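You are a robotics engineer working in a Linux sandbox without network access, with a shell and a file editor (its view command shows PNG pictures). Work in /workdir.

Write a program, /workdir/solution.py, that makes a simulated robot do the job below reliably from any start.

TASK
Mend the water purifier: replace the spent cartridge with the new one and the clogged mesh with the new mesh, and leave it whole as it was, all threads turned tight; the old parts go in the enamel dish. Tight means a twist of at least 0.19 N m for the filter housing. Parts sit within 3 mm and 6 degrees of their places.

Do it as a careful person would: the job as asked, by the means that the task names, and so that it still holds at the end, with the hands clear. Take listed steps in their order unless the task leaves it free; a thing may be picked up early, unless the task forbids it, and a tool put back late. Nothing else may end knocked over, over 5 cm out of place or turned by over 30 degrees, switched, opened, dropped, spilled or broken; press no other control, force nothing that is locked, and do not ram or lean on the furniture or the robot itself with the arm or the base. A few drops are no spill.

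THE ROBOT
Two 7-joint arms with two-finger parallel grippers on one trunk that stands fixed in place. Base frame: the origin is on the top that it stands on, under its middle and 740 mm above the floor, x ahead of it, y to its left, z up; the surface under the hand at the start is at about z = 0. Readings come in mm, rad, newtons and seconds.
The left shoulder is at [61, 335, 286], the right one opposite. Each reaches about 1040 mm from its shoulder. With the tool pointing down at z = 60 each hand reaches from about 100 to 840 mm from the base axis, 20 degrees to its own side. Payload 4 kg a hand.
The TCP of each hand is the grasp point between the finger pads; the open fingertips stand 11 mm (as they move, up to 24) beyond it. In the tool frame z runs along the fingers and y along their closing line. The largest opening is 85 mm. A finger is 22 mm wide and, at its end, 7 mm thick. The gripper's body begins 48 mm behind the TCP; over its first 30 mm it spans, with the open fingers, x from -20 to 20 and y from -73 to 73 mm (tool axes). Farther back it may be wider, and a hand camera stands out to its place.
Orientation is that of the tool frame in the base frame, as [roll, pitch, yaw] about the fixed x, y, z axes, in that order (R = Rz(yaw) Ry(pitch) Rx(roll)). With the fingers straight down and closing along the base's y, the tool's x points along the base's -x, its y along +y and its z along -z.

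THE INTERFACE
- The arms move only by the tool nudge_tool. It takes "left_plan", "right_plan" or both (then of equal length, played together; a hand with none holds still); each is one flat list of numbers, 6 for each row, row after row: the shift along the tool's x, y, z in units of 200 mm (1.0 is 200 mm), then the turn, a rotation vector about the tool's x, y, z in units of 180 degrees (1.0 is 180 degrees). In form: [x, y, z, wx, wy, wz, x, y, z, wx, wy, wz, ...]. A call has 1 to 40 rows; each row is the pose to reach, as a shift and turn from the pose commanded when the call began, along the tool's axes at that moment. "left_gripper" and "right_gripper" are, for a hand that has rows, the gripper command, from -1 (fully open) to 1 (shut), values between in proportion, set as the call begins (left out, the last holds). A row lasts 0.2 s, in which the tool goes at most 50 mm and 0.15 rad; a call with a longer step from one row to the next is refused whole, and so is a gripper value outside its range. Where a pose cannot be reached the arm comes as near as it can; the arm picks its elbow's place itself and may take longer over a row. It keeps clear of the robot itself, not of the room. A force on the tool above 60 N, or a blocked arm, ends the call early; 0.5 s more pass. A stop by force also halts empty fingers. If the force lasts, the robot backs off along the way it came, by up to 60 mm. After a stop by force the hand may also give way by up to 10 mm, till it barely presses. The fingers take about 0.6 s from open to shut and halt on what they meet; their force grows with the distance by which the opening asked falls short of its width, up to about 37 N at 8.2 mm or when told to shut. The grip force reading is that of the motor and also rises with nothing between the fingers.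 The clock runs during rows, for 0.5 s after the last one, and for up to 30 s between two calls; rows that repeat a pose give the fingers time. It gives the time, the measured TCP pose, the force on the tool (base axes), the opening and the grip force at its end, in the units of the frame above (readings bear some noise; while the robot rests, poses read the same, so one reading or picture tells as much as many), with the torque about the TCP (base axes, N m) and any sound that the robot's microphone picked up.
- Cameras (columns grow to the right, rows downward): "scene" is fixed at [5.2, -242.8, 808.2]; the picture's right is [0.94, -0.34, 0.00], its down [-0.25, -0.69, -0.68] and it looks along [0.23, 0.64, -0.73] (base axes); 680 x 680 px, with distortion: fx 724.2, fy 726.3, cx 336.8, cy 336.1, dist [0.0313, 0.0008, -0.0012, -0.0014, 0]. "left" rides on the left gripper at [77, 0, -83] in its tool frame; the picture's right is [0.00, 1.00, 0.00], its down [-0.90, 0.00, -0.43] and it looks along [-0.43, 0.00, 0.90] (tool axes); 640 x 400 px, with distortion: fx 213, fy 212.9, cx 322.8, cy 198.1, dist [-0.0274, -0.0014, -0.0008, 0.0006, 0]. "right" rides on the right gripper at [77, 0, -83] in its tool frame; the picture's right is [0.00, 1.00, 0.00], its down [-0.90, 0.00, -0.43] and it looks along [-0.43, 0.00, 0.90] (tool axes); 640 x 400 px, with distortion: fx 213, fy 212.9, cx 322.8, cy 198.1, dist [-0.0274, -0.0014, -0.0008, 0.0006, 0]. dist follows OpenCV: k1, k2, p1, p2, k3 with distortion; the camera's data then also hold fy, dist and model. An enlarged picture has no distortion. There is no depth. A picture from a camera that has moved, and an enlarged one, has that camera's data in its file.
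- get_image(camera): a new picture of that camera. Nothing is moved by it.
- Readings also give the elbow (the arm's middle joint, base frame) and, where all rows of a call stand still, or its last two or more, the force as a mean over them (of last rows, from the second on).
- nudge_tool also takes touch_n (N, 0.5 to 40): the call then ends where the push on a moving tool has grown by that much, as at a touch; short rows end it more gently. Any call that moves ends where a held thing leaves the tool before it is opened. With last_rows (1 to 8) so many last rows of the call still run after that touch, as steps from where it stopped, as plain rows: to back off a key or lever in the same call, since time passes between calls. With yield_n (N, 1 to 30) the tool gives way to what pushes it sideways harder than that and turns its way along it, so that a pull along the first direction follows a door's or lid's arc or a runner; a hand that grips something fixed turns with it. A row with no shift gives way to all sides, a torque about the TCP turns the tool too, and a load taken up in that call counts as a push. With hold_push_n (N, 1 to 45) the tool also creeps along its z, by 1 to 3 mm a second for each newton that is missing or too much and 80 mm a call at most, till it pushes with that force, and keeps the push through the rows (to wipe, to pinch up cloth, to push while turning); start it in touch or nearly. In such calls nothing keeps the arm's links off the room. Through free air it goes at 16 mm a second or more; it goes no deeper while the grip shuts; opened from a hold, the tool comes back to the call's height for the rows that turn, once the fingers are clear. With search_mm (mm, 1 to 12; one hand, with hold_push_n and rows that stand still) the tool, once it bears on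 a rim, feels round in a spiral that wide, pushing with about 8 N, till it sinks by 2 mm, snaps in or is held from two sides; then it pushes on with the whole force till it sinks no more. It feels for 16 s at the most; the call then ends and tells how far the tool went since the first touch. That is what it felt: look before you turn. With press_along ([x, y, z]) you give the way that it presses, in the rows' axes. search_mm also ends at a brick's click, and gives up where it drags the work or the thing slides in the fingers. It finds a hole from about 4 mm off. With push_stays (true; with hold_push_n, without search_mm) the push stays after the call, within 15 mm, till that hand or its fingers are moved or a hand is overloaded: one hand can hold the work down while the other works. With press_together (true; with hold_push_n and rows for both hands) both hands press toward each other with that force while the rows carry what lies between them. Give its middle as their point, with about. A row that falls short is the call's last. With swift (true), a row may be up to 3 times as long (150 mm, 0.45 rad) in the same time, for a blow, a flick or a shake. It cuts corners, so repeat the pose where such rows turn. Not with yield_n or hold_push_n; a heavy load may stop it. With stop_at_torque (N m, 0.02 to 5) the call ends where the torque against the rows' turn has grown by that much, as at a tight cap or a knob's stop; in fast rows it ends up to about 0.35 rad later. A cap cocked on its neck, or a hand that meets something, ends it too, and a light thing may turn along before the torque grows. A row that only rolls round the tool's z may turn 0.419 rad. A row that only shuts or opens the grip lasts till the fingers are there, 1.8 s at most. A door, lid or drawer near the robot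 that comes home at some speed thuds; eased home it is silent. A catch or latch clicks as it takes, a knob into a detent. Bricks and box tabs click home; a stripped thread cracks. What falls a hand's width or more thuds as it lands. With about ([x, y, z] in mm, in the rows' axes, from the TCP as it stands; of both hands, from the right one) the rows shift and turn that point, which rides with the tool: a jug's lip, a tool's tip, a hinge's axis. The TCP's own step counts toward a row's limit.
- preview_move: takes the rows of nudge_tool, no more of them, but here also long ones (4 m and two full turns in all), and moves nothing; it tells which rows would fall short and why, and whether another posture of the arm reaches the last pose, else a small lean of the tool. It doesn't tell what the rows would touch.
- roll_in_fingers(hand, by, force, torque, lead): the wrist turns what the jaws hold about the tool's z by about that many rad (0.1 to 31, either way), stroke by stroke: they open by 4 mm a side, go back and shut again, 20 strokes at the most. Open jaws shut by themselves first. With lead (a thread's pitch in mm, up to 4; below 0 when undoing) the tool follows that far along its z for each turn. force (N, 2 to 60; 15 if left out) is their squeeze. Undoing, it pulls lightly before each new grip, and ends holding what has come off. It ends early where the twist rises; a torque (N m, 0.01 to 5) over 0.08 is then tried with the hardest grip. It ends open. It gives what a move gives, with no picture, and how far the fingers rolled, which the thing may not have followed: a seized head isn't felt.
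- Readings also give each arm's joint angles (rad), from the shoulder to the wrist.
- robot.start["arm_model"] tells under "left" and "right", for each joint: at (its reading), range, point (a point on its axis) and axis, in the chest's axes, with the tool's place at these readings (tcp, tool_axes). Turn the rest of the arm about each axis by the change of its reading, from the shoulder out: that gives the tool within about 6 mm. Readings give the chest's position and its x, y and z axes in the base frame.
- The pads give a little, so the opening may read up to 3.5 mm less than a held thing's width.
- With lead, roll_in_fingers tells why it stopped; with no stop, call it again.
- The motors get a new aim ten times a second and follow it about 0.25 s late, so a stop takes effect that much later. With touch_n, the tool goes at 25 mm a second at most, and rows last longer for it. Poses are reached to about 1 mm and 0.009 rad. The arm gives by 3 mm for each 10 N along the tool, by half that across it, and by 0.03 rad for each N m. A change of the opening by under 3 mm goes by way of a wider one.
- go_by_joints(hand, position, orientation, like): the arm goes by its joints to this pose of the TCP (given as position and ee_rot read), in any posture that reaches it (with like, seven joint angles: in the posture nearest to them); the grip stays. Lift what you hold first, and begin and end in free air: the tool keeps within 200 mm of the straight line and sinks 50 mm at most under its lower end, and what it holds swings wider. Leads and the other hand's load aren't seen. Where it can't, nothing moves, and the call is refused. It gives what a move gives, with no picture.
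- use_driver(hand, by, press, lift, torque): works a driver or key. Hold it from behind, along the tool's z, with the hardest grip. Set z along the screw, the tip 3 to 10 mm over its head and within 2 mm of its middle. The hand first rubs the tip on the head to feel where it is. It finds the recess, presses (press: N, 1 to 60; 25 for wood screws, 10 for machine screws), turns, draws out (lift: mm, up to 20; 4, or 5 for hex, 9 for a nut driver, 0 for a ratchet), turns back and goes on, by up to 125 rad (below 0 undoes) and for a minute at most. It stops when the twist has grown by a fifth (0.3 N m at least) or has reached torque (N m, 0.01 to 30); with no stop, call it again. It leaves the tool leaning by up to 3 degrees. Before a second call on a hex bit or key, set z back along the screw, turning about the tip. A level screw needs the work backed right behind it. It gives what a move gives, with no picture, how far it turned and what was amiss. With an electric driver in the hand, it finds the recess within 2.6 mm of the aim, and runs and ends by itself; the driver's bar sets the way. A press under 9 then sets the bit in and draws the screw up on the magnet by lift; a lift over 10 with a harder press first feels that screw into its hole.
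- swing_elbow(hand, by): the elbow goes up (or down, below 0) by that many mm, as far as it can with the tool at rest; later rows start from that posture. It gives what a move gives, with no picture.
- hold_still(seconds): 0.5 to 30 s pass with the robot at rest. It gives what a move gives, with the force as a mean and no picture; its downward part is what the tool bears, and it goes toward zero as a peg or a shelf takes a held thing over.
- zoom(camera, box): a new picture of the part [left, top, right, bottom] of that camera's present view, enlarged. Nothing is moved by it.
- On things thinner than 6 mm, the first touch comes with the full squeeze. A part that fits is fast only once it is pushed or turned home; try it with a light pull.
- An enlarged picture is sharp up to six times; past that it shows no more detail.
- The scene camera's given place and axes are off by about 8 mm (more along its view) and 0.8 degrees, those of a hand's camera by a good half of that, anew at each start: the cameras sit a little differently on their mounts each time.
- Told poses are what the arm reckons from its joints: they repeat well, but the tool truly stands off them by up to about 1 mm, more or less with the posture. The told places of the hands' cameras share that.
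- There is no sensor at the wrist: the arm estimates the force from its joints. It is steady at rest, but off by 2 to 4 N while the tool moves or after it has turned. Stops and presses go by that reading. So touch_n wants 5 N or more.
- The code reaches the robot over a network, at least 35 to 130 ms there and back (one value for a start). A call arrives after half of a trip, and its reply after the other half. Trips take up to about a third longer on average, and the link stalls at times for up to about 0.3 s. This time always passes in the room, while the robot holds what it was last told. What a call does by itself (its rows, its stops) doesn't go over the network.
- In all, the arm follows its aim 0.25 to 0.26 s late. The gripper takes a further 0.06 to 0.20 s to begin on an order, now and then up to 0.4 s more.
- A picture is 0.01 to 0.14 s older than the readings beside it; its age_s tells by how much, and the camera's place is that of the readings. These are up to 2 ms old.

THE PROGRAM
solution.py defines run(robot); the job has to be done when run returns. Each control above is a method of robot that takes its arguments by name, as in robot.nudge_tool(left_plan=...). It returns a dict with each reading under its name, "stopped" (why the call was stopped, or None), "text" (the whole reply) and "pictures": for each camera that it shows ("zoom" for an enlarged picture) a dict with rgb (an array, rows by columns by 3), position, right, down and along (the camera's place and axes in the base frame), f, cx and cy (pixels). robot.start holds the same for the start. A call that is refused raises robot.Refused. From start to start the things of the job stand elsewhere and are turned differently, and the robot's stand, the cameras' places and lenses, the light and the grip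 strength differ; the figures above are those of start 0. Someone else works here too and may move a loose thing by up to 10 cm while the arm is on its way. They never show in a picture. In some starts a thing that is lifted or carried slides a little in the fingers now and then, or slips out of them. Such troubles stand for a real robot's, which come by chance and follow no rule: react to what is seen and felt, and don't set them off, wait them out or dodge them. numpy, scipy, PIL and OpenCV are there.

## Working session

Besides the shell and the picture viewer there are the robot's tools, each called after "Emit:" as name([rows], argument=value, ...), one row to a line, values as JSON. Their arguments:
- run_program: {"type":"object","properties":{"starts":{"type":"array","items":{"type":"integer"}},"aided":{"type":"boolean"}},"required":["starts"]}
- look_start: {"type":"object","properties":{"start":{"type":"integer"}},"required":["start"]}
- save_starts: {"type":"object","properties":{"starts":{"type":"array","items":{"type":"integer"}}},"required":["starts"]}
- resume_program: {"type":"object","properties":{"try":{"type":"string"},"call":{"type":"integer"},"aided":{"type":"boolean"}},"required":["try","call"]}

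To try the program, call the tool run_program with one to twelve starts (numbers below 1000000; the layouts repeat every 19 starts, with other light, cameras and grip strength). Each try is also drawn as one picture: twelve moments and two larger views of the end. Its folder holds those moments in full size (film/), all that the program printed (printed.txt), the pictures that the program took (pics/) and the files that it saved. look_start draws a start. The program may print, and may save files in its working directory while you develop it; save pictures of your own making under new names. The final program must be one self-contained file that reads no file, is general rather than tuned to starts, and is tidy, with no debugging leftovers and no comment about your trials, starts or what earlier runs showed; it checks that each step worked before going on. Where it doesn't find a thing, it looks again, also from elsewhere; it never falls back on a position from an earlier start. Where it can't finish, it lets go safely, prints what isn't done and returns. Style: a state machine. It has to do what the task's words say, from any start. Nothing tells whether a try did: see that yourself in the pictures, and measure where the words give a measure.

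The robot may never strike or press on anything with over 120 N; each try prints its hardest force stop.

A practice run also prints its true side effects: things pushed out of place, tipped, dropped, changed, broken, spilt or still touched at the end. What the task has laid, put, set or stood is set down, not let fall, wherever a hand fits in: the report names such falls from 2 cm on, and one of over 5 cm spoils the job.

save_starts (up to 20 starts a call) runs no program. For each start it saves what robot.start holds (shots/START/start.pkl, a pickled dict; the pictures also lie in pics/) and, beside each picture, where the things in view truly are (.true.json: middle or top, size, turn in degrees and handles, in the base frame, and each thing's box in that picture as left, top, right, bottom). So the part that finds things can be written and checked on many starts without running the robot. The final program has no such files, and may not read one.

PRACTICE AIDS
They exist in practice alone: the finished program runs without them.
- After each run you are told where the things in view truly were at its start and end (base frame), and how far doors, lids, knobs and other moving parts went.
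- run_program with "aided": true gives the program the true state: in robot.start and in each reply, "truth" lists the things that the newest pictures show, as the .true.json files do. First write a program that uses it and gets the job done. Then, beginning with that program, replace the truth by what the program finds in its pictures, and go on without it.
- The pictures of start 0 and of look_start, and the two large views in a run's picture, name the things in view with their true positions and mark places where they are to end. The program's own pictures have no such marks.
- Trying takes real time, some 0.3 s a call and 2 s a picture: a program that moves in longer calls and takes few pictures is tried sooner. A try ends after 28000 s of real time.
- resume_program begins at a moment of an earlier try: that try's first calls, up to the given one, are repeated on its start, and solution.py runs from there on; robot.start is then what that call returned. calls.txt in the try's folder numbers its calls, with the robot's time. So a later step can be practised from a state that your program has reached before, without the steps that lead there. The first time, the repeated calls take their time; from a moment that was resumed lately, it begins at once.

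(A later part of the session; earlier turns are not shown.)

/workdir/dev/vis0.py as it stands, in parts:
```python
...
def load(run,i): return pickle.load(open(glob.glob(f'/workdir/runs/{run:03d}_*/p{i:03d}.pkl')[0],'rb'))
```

```bash
cd /workdir && cat dev/ylib.py && cat dev/vis0.py && cat dev/fitdims.py && cat solution.py
```

```text
import numpy as np, pickle, os
from scipy.spatial.transform import Rotation as Rot
def axes(heading,lean=0.):
    return Rot.from_euler('ZY',[heading,lean]).as_matrix()@np.diag([1.,-1,-1])
def wrap(a): return (a+np.pi)%(2*np.pi)-np.pi
UP=np.array([0,0,1.])
class Y:
    watch=()
    def __init__(s,robot,h='right',start=8):
        s.r=robot; s.h=h; s.last=robot.start; s.truth=robot.start.get('truth'); s.known={}
        s.scene=pickle.load(open(f'/workdir/shots/{start}/start.pkl','rb'))['pictures']['scene']
        s.base=np.array([60,330 if h=='left' else -330,286.])
        if 'left_position' not in s.last: s.call('hold_still',seconds=0.5)
        s.note(robot.start); s.sync()
    def note(s,r):
        for o in r.get('truth',[]):
            if 'centre' in o: s.known[o['name']]=o
    def call(s,name,**k):
        r=getattr(s.r,name)(**k)
        if 'left_position' in r: s.last=r
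        s.note(r); return r
    def at(s,n):
        return np.array(s.known[n]['centre'][:2]+[0.])
    def pose(s):
        return np.array(s.last[s.h+'_position']),Rot.from_euler('xyz',s.last[s.h+'_ee_rot']).as_matrix()
    def sync(s): s.p,s.R=s.pose()
    quiet=False
    def log(s,tag,r):
        if s.quiet and not r['stopped'] and not any('out of reach' in a for a in r): return
        h=s.h
        t=' '.join(f"{n[:7]}{[int(v) for v in o['centre']]}y{o['yaw']:.0f}t{o['tilt']}".replace(' ','') for n in s.watch for o in [s.known.get(n)] if o)
        ex={a:b for a,b in r.items() if not(a.startswith(('left_','right_','chest','stopped ')) or a in('text','pictures','truth','t') or 'joints allow' in a) and b is not None}
        p,R=s.pose()
        f=lambda v,d=1:'['+','.join(f'{a:.{d}f}' for a in v)+']'
        print(tag,r['t'],f(p),'e',f(p-s.p),f(1000*Rot.from_matrix(R@s.R.T).as_rotvec(),0),'F',f(r.get(h+'_mean force',r[h+'_wrist_force'])),'Tz',r[h+'_wrist_torque'][2],'w',r[h+'_grip_width'],'el',int(r[h+'_elbow'][2]),t,str(ex).replace('the force on the tool changed by as much as was asked; the commanded pose now lies on the row\'s line, as far along as the tool got','touch').replace(' (right hand)','')[:230] if ex else '')
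        if any('out of reach' in a for a in r): raise SystemExit
    def play(s,poses,tag,**k):
        for i in range(0,len(poses),40):
            rows=[np.r_[s.R.T@(p-s.p)/200,w/np.pi] for (p,R),w in zip(poses[i:i+40],s.turns(poses[i:i+40]))]
            r=s.call('nudge_tool',**{s.h+'_plan':[float(v) for a in rows for v in a]},**k)
            s.p,s.R=poses[i:i+40][-1]
            if r['stopped'] or 'hold_push_n' in k:
                s.p=s.pose()[0]
                if 'stop_at_torque' in k: s.sync()
                if r['stopped']: break
        s.log(tag,r); return r
    def turns(s,poses):
        out=[]; prev=np.zeros(3)
        for p,R in poses:
            w=Rot.from_matrix(s.R.T@R).as_rotvec(); n=np.linalg.norm(w)
            if n>1e-6:
                w2=w*(1-2*np.pi/n)
                if np.linalg.norm(w2-prev)<np.linalg.norm(w-prev): w=w2
            out.append(w); prev=w
        return out
    def unwrapped(s,p,heading,lean):
        w=p-310*axes(heading,lean)[:,2]-s.base; az=np.arctan2(w[1],w[0]); return az+wrap(heading-az)
    def go(s,p,heading=None,lean=0.,step=45,**k):
        p=np.array(p,float)
        h0=np.arctan2(s.R[0,1],-s.R[1,1]); l0=np.arctan2(-s.R[2,0],-s.R[2,2])
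        if heading is None: heading,lean=h0,l0
        h0=s.unwrapped(s.p,h0,l0); h1=s.unwrapped(p,heading,lean)
        n=int(max(1,np.ceil(np.linalg.norm(p-s.p)/step),np.ceil(np.hypot(h1-h0,lean-l0)/.135)))
        return s.play([(s.p+(p-s.p)*t,axes(h0+(h1-h0)*t,l0+(lean-l0)*t)) for t in np.arange(1,n+1)/n],'go',**k)
    def step(s,dz=0,da=0,n=1,rest=2,dx=0,dy=0,**k):
        "base-frame shift; da counter-clockwise from above"
        ps=[(s.p+np.array([dx,dy,dz])*t,s.R@Rot.from_rotvec([0,0,-da*t]).as_matrix()) for t in np.arange(1,n+1)/n]
        return s.play(ps+[ps[-1]]*rest,f'step {dz:.1f} {da:.2f}',**k)
    def jaws(s,w):
        return s.play([(s.p,s.R)],'jaws',**{s.h+'_gripper':float(np.clip(1-2*w/85,-1,1))})
    def joints(s,h,p,R,like):
        r=s.call('go_by_joints',hand=h,position=[float(v) for v in p],orientation=[float(v) for v in Rot.from_matrix(R).as_euler('xyz')],like=like)
        if h==s.h: s.p,s.R=np.array(p,float),R; s.log('joints',r)
    def pic(s,P=None,half=60,cam=None):
        cam=cam or s.h
        if P is None: r=s.call('get_image',camera=cam)
        else:
            if cam=='scene':
                c=s.scene
                v=np.array(P)-c['position']; z=v@c['along']; u=c['cx']+c['f']*(v@c['right'])/z; w=c['cy']+c['f']*(v@c['down'])/z
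                r=c['f']*half/z; box=[u-r,w-r,u+r,w+r]; W,H=680,680
            else:
                p,R=s.pose(); v=R.T@(np.array(P)-p)-[77,0,-83]
                z=v@[-.431,0,.902]; u=322+213*v[1]/z; w=198+213*(v@[-.902,0,-.431])/z; r=213*half/z
                box=[u-1.6*r,w-r,u+1.6*r,w+r]; W,H=640,400
            r=s.call('zoom',camera=cam,box=[int(np.clip(b,0,m)) for b,m in zip(box,(W,H,W,H))])
        n=len([f for f in os.listdir('.') if f.endswith('.pkl')])
        pickle.dump(dict(pic=list(r['pictures'].values())[0],cam=cam,truth=r.get('truth'),read={k:v for k,v in s.last.items() if k!='pictures'}),open(f'p{n:03d}.pkl','wb'))
import numpy as np, cv2, pickle, glob
from scipy.spatial import ConvexHull
from scipy.spatial.transform import Rotation as Rot
from scipy.ndimage import map_coordinates
UP=np.array([0,0,1.])
def unit(v): return v/np.maximum(np.linalg.norm(v,axis=-1,keepdims=True),1e-9)
def ring(r,h,n=48):
    a=np.arange(n)*2*np.pi/n
    return np.c_[r*np.cos(a),r*np.sin(a),np.full(n,float(h))]
class Lump:
    def __init__(s,*loops):
        s.corners=np.vstack(loops)
        s.faces=np.unique(ConvexHull(s.corners).equations.round(5),axis=0)
    def hides(s,points,eye):
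        start=points@s.faces[:,:3].T+s.faces[:,3]+0.15
        rate=(eye-points)@s.faces[:,:3].T
        t=-start/np.where(abs(rate)<1e-9,1e-9,rate)
        return np.where(rate<0,t,0).max(1)<np.where(rate>=0,t,1).min(1)
def lathe(*prof): return Lump(*[ring(r,h) for r,h in prof])
def along(loop,gap):
    nxt=np.roll(loop,-1,0); L=np.linalg.norm(nxt-loop,axis=1); c=np.r_[0,np.cumsum(L)]
    s=np.arange(gap/2,c[-1],gap); i=np.searchsorted(c,s)-1
    t=unit(nxt-loop)[i]
    return loop[i]+t*(s-c[i])[:,None],t
class Shape:
    def __init__(s,lumps,lines=(),gap=1.0): s.lumps,s.lines,s.gap=lumps,list(lines),gap
    def edges(s,eye):
        loops=list(s.lines)
        for l in s.lumps:
            v=l.corners-eye; z=unit(unit(v).mean(0)); x=unit(np.cross(z,[.3,.5,.8])); y=np.cross(z,x)
            loops.append(l.corners[ConvexHull(np.c_[v@x,v@y]/(v@z)[:,None]).vertices])
        P,T=zip(*[along(l,s.gap) for l in loops]); g=np.concatenate([np.full(len(p),i) for i,p in enumerate(P)]); P=np.vstack(P); T=np.vstack(T)
        ok=~np.any([l.hides(P,eye) for l in s.lumps],0)
        s.group=g[ok]
        return P[ok],T[ok]
class View:
    def __init__(s,pic):
        s.rgb=pic['rgb']; s.p0=np.array(pic['position'],float)
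        s.R0=Rot.from_matrix(np.array([pic['right'],pic['down'],pic['along']]).T).as_matrix()
        s.f0=np.array([pic['f'],pic.get('fy',pic['f'])]); s.c=np.array([pic['cx'],pic['cy']]); s.dist=pic.get('dist')
        s.correct(np.zeros(7))
        g=np.log(cv2.GaussianBlur(s.rgb.astype(np.float32),(0,0),1.0)+25)
        s.gx=cv2.Sobel(g,-1,1,0,ksize=3)/8; s.gy=cv2.Sobel(g,-1,0,1,ksize=3)/8
    def correct(s,k):
        s.p=s.p0+s.R0@k[:3]; s.R=s.R0@Rot.from_rotvec(k[3:6]).as_matrix(); s.f=s.f0*(1+k[6])
    def project(s,P):
        v=(P-s.p)@s.R; z=np.maximum(v[...,2:],1e-3); u=v[...,:2]/z
        if s.dist is not None:
            k1,k2,p1,p2,_=s.dist; x,y=u[...,0],u[...,1]; r=np.minimum(x*x+y*y,5)
            u=u*(1+k1*r+k2*r*r)[...,None]+np.stack([2*p1*x*y+p2*(r+2*x*x),p1*(r+2*y*y)+2*p2*x*y],-1)
        return u*s.f+s.c
    def slope(s,px,n):
        m=px.astype(np.float32)
        gx=cv2.remap(s.gx,m,None,cv2.INTER_LINEAR); gy=cv2.remap(s.gy,m,None,cv2.INTER_LINEAR)
        a=np.linalg.norm(gx*n[...,:1]+gy*n[...,1:],axis=-1); b=np.linalg.norm(gx*n[...,1:]-gy*n[...,:1],axis=-1)
        return np.maximum(a-b,0)
def outline(view,shape,p,R):
    P,T=shape.edges(R.T@(view.p-p)); W=P@R.T+p
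    px=view.project(W); t=unit(view.project(W+.1*T@R.T)-px)
    h,w=view.rgb.shape[:2]; ok=(px>3).all(1)&(px<[w-4,h-4]).all(1)
    shape.group=shape.group[ok]
    return P[ok],px[ok],(t[:,::-1]*[1,-1])[ok]
def match(view,px,n,reach):
    o=np.arange(-reach-1,reach+1.01,.5)
    S=view.slope(px[:,None]+o[:,None]*n[:,None],n[:,None])
    a,b,c=S[:,:-2],S[:,1:-1],S[:,2:]
    sc=np.where((b>=a)&(b>c),b*np.exp(-.5*(o[1:-1]/reach*1.5)**2),0); i=sc.argmax(1); k=np.arange(len(i))
    a,b,c=a[k,i],b[k,i],c[k,i]
    d=o[1:-1][i]+.25*(c-a)/np.maximum(2*b-a-c,1e-9)
    good=sc[k,i]>0
    return np.where(good,d,0),np.where(good,b*b/(b*b+.025**2),0)
def coarse(view,shape,p,R,span,step=.6):
    P,px,n=outline(view,shape,p,R); P,n=P[::2],n[::2]
    g=np.arange(-span,span+.01,step); D=np.stack([*np.meshgrid(g,g),np.zeros((len(g),)*2)],-1).reshape(-1,3)
    S=view.slope(view.project(P@R.T+p+D[:,None]),n[None]); sc=(S/(S+.03)).mean(1)
    return p+D[sc.argmax()],sc.max()
def draw(view,shape,p,R,reach=2.5):
    im=cv2.resize(view.rgb[:,:,::-1],None,fx=2,fy=2,interpolation=cv2.INTER_CUBIC)
    P,px,n=outline(view,shape,p,R); d,w=match(view,px,n,reach)
    for q,a,b in zip(px,d,w):
        cv2.circle(im,tuple(np.round((q+.5)*2-.5).astype(int)),1,(0,255,0) if b>.3 and abs(a)<1 else (0,0,255),-1)
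    lo=np.maximum(px.min(0)*2-30,0).astype(int); hi=(px.max(0)*2+30).astype(int)
    return im[lo[1]:hi[1],lo[0]:hi[0]]
def tile(ims,cols,size,out='/workdir/view/a.png'):
    o=[]
    for im in ims:
        k=size/max(im.shape[:2]); im=cv2.resize(im,None,fx=k,fy=k,interpolation=cv2.INTER_AREA)[:size,:size]
        o.append(np.pad(im,((0,size-im.shape[0]),(0,size-im.shape[1]),(0,0))))
    while len(o)%cols: o.append(o[0]*0)
    cv2.imwrite(out,np.vstack([np.hstack(o[i:i+cols]) for i in range(0,len(o),cols)]))
def load(run,i): return pickle.load(open(glob.glob(f'/workdir/runs/{run:03d}_*/p{i:03d}.pkl')[0],'rb'))
import sys; sys.path.insert(0,'/workdir/dev')
from vis0 import *
from scipy.optimize import least_squares
from scipy.spatial import cKDTree
np.set_printoptions(precision=2,suppress=True,linewidth=160)
def cart(d):
    r,h1,c,rn,cn,ht,hn,cz=d
    return Shape([lathe((r,0),(r,ht-cz),(r-c,ht)),lathe((rn,ht),(rn,hn-cn),(rn-cn,hn))],[ring(r,h1)])
def mesh(d):
    r,ri,h1,h0,ht,c=d
    return Shape([lathe((r-c,0),(r,c),(r,ht-c),(r-c,ht))],[ring(ri,ht),ring(r,h1),ring(r,h0)])
def ret(d):
    r,hf,rb,ht,rh,c,c2=d
    return Shape([lathe((r-c,0),(r,c),(r,hf-c),(r-c,hf)),lathe((rb,hf),(rb,ht-c2),(rb-c2,ht))],[ring(rh,ht)])
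def neck(d):
    r,h,ri,rs,hs,c,c2=d
    return Shape([lathe((r,0),(r,h-c2),(r-c2,h)),lathe((rs,h),(rs,hs-c),(rs-c,hs))],[ring(ri,h)])
def hous(d):
    r,f,fz,ht=d
    a=np.radians([0,15,30,45,60,75,90])
    return Shape([lathe((r,0),*zip(r-f+f*np.cos(a),ht-fz+fz*np.sin(a)))],[],1.3)
M=dict(cart=(cart,[18.7,81,2,5.5,1.5,92,101,2]),mesh=(mesh,[22,19.8,73,7,80,.5]),ret=(ret,[22,5,14,18,6.3,.8,.8]),neck=(neck,[26.5,12,24,6,16,2.5,.7]),hous=(hous,[29.5,8,8,124]))
H=[217.8,77]
obs=[('hous','h',[217,76,30],[(8,2),(8,4),(8,6),(8,8),(8,10),(8,12),(8,14),(8,16)]),
('hous','h2',[350,-6,0],[(9,2),(10,21)]),
('ret','r',H+[122],[(9,3),(9,5)]),('ret','r2',[350,110,0],[(9,10),(10,17)]),('ret','r3',[217,76.3,122],[(10,19)]),
('cart','c',H+[30],[(9,17)]),('cart','c2',[276,-168,4],[(10,5)]),('cart','c3',H+[30],[(10,9)]),
('mesh','m',[310,255,4],[(9,16)]),('mesh','m2',[148,-118,0],[(10,11)]),
('neck','n',H+[30],[(10,2),(10,4)]),
('cart','sc',H+[30],[(9,18)]),('cart','sc2',H+[30],[(10,10)]),('ret','sr',H+[122],[(9,6)]),('ret','sr2',H+[122],[(10,20)]),('neck','sn',H+[30],[(10,3)]),('mesh','sm',H+[134.5],[(10,14)]),('hous','sh',H+[150],[(10,23)])]
names=list(M); dims={n:np.array(M[n][1],float) for n in names}
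pos={o[1]:np.array(o[2],float) for o in obs}; true={k:v.copy() for k,v in pos.items()}
V=[(o[0],o[1],View(load(*k)['pic'])) for o in obs for k in o[3]]
I=np.eye(3); cal={'w':np.zeros(7),'s':np.zeros(7)}
def single(v,sh,p):
    for reach in (4,3,2.5):
        P,px,n=outline(v,sh,p,I); d,w=match(v,px,n,reach); q=px+d[:,None]*n
        p=least_squares(lambda x:np.sqrt(w)*((v.project(P+x)-q)*n).sum(1),p,loss='cauchy',f_scale=.7).x
    return p
own=[]
for m,k,v in V:
    sh=M[m][0](dims[m]); best=max((coarse(v,sh,pos[k]+[0,0,dz],I,24 if k[0]=='s' else 9,.5) for dz in ((0,) if k[0]=='s' else (-4,0,4))),key=lambda a:a[1]); p=single(v,sh,best[0]); own.append(p); print(k,p-true[k],round(best[1],2))
def unpack(x):
    i=0; D={}; Pp={}
    for n in names: D[n]=x[i:i+len(dims[n])]; i+=len(dims[n])
    for k in pos: Pp[k]=x[i:i+3]; i+=3
    return D,Pp,{'w':x[i:i+7]*[1,1,1,.01,.01,.01,.01],'s':np.zeros(7)}
x=np.r_[np.concatenate([dims[n] for n in names]),np.concatenate(list(pos.values())),np.zeros(7)]; x0=x.copy()
sig=np.r_[np.concatenate([np.where(np.isin(dims[n],[101,80,18,124,92]),.1,1.) for n in names]),np.concatenate([[20 if k[0]=='s' else .4]*3 for k in pos]),4,4,4,.5,.5,.5,1]
for it in range(5):
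    D,Pp,cal=unpack(x); Q=[]
    for (m,k,v),p in zip(V,own):
        v.correct(cal['s' if k[0]=='s' else 'w']); sh=M[m][0](D[m])
        P,px,n=outline(v,sh,p if it==0 else Pp[k],I); d,w=match(v,px,n,(5 if it<2 else 3)*(1.6 if k[0]=='s' else 1)); ok=w>.2
        Q.append(((px+d[:,None]*n)[ok],w[ok],sh.group[ok]))
    def res(x):
        D,Pp,cal=unpack(x); S={n:M[n][0](D[n]) for n in names}; out=[]
        for (m,k,v),(q,w,g) in zip(V,Q):
            key=(id(v),D[m].tobytes(),Pp[k].tobytes(),cal['w'].tobytes())
            if key not in cache:
                v.correct(cal['s' if k[0]=='s' else 'w']); P,px,n=outline(v,S[m],Pp[k],I)
                j=cKDTree(np.c_[px,1000*S[m].group]).query(np.c_[q,1000*g])[1]
                cache[key]=np.sqrt(w)*((px[j]-q)*n[j]).sum(1)
            out.append(cache[key])
        return np.concatenate(out)
    for g in range(3):
        cache={}; r=res(x); J=np.array([(res(x+.03*e)-r)/.03 for e in np.eye(len(x))]).T; J=np.clip(J,-30,30)
        W=.05/(1+(r/(.7 if it or g>1 else 20))**2)
        x=x-np.linalg.solve(J.T@(W[:,None]*J)+np.diag(sig**-2),J.T@(W*r)+(x-x0)/sig**2)
    print(it,np.median(abs(r)))
D,Pp,cal=unpack(x)
for n in names: print(n,D[n])
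for k in pos: print(k,Pp[k]-true[k],end='; ')
print(x[-7:])
ims=[]
for m,k,v in V:
    v.correct(cal['s' if k[0]=='s' else 'w']); ims.append(draw(v,M[m][0](D[m]),Pp[k],I))
tile([ims[i] for i in (2,7,10,13,16,18,19,21,23,25,26,27)],4,480)
import sys; sys.path.insert(0,'/workdir/dev')
from ylib import *
def run(robot):
  try:
    x=Y(robot)
    H=np.array([218,78,0.])
    x.watch=('purifier foot','filter housing')
    x.go(H+[0,0,130],1.6); x.jaws(0)
    x.step(-7,0,3)
    x.step(0,-1.0,34,stop_at_torque=0.55)
    for i in range(6): x.step(0,-.015,1,rest=0)
    x.step(-6,0,3)
    for i in range(10):
        x.step(0,-.015,1,rest=0)
    x.step(0,-.2,10)
    x.pic(H+[0,0,45],40,'scene'); x.pic()
  finally: print(' '*3000)
```

View /workdir/start0/pics/000_scene.png

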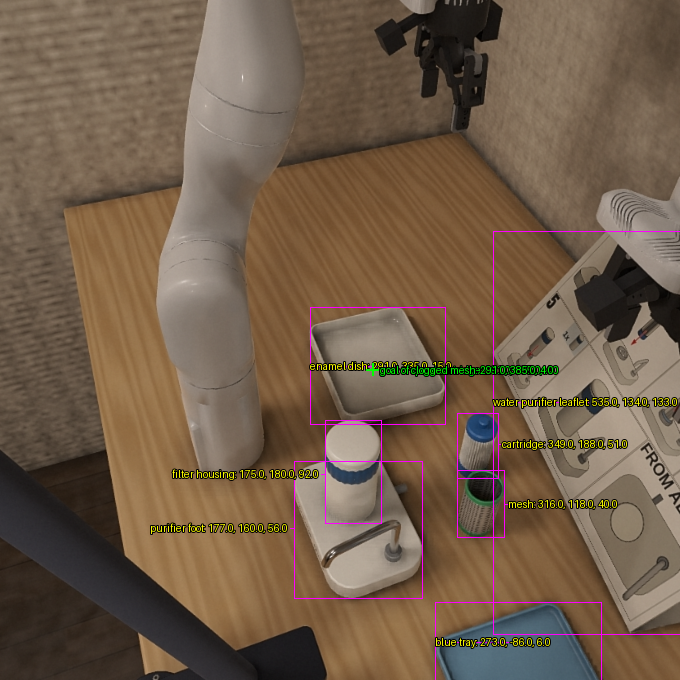

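```bash
cd /workdir && cat > dev/layouts.py <<'E'
import json,glob,pickle,numpy as np,cv2
def things(s):
    d={}
    for f in sorted(glob.glob(f'/workdir/shots/{s}/pics/*.true.json')):
        for o in json.load(open(f))['things']:
            if 'centre' in o: d[o['name']]=o
    return d
if __name__=='__main__':
    ims=[]
    for s in range(19):
        d=things(s); st=pickle.load(open(f'/workdir/shots/{s}/start.pkl','rb'))
        im=np.full((330,400,3),255,np.uint8); k=.33
        P=lambda p:(int(200-p[1]*k),int(270-p[0]*k))
        for y in (-330,330): cv2.circle(im,P((60,y)),int(46*k),(120,120,120),-1)
        cv2.circle(im,P((0,0)),3,(0,0,0),-1)
        for n,o in d.items():
            c=np.array(o['centre'][:2]); a=np.radians(o['yaw']); sx,sy=o['size'][:2]
            R=np.array([[np.cos(a),-np.sin(a)],[np.sin(a),np.cos(a)]])
            col={'cartridge':(200,0,0),'mesh':(0,160,0),'filter housing':(0,0,220),'blue tray':(220,180,100),'enamel dish':(0,170,220)}.get(n,(80,80,80))
            if n in('cartridge','mesh','filter housing'): cv2.circle(im,P(c),int(sx/2*k),col,-1)
            else: cv2.polylines(im,[np.array([P(c+R@[i*sx/2,j*sy/2]) for i,j in((1,1),(1,-1),(-1,-1),(-1,1))])],True,col,1)
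        c=st['pictures']['scene']; cv2.arrowedLine(im,P(c['position']),P(np.array(c['position'])+120*np.array(c['along'])),(200,0,200),1)
        for h in('left','right'): cv2.drawMarker(im,P(st[h+'_position']),(0,0,0),cv2.MARKER_CROSS,8)
        cv2.putText(im,str(s),(4,18),0,.6,(0,0,0),2); cv2.rectangle(im,(0,0),(399,329),(0,0,0),1)
        ims.append(im); print(s,sorted(d),np.round(c['position']),st['left_position'],st['right_position'])
    ims.append(ims[0]*0)
    cv2.imwrite('/workdir/view/layouts.png',np.vstack([np.hstack(ims[i:i+5]) for i in range(0,20,5)]))
E
python3 dev/layouts.py
```

```text
0 ['blue tray', 'cartridge', 'enamel dish', 'filter housing', 'mesh', 'purifier foot', 'water purifier leaflet'] [   5. -243.  808.] [422.1, 512.6, 331.1] [375.0, 32.2, 357.6]
1 ['cartridge', 'enamel dish', 'filter housing', 'mesh', 'purifier foot', 'water purifier leaflet'] [ 144. -921.  733.] [543.0, 4.6, 337.0] [445.8, -576.9, 343.0]
2 ['blue tray', 'cartridge', 'enamel dish', 'filter housing', 'mesh', 'purifier foot', 'water purifier leaflet'] [-120. -494.  799.] [384.9, 250.8, 373.5] [453.6, -73.8, 339.0]
3 ['blue tray', 'cartridge', 'enamel dish', 'filter housing', 'mesh', 'purifier foot', 'water purifier leaflet'] [-503.  171. 1164.] [454.7, 581.4, 314.1] [370.7, 66.6, 344.8]
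4 ['blue tray', 'cartridge', 'enamel dish', 'filter housing', 'mesh', 'purifier foot', 'water purifier leaflet'] [-114. -350.  824.] [362.6, 283.1, 344.4] [453.7, -74.2, 358.8]
5 ['blue tray', 'cartridge', 'enamel dish', 'filter housing', 'mesh', 'purifier foot', 'water purifier leaflet'] [-413. -342.  630.] [360.0, 553.4, 357.9] [376.2, 3.4, 293.6]
6 ['blue tray', 'cartridge', 'enamel dish', 'filter housing', 'mesh', 'purifier foot', 'water purifier leaflet'] [-164. -339.  846.] [427.7, 458.7, 300.7] [372.9, -43.6, 304.8]
7 ['blue tray', 'cartridge', 'enamel dish', 'filter housing', 'mesh', 'purifier foot', 'water purifier leaflet'] [-128. -208.  837.] [392.0, 465.7, 340.8] [368.5, 74.3, 342.2]
8 ['blue tray', 'cartridge', 'enamel dish', 'filter housing', 'mesh', 'purifier foot', 'water purifier leaflet'] [-359. -423.  670.] [441.6, 445.1, 378.8] [372.6, -50.9, 351.6]
9 ['cartridge', 'enamel dish', 'filter housing', 'mesh', 'purifier foot', 'water purifier leaflet'] [-344.   98.  850.] [412.7, 354.1, 369.4] [375.7, -19.8, 367.5]
10 ['blue tray', 'cartridge', 'enamel dish', 'filter housing', 'mesh', 'purifier foot', 'water purifier leaflet'] [-114.  157. 1104.] [433.8, 591.5, 307.3] [371.8, 57.5, 333.4]
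11 ['blue tray', 'cartridge', 'enamel dish', 'filter housing', 'mesh', 'purifier foot', 'water purifier leaflet'] [-249. -100.  723.] [420.5, 344.0, 319.1] [374.0, -45.4, 337.5]
12 ['blue tray', 'cartridge', 'enamel dish', 'filter housing', 'mesh', 'purifier foot', 'water purifier leaflet'] [-522.  117.  662.] [405.6, 216.3, 362.4] [366.3, -85.4, 354.1]
13 ['blue tray', 'cartridge', 'enamel dish', 'filter housing', 'mesh', 'purifier foot', 'water purifier leaflet'] [-397.  130.  789.] [478.9, 456.3, 338.2] [375.3, 25.2, 269.9]
14 ['blue tray', 'cartridge', 'enamel dish', 'filter housing', 'mesh', 'purifier foot', 'water purifier leaflet'] [ -59. -192.  992.] [320.0, 197.8, 388.4] [449.2, -98.8, 292.4]
15 ['blue tray', 'cartridge', 'enamel dish', 'filter housing', 'mesh', 'purifier foot', 'water purifier leaflet'] [-167. -399.  639.] [370.3, 458.6, 336.4] [376.1, 11.3, 342.5]
16 ['blue tray', 'cartridge', 'filter housing', 'mesh', 'purifier foot', 'water purifier leaflet'] [-212.  238. 1076.] [415.6, 621.0, 334.5] [375.5, 23.6, 322.1]
17 ['blue tray', 'cartridge', 'enamel dish', 'filter housing', 'mesh', 'purifier foot', 'water purifier leaflet'] [-174. -427.  725.] [366.2, 278.2, 363.4] [369.4, -68.0, 381.7]
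18 ['blue tray', 'cartridge', 'enamel dish', 'filter housing', 'mesh', 'purifier foot', 'water purifier leaflet'] [-500.  107. 1162.] [462.1, 565.7, 292.6] [375.5, 22.3, 371.8]
```

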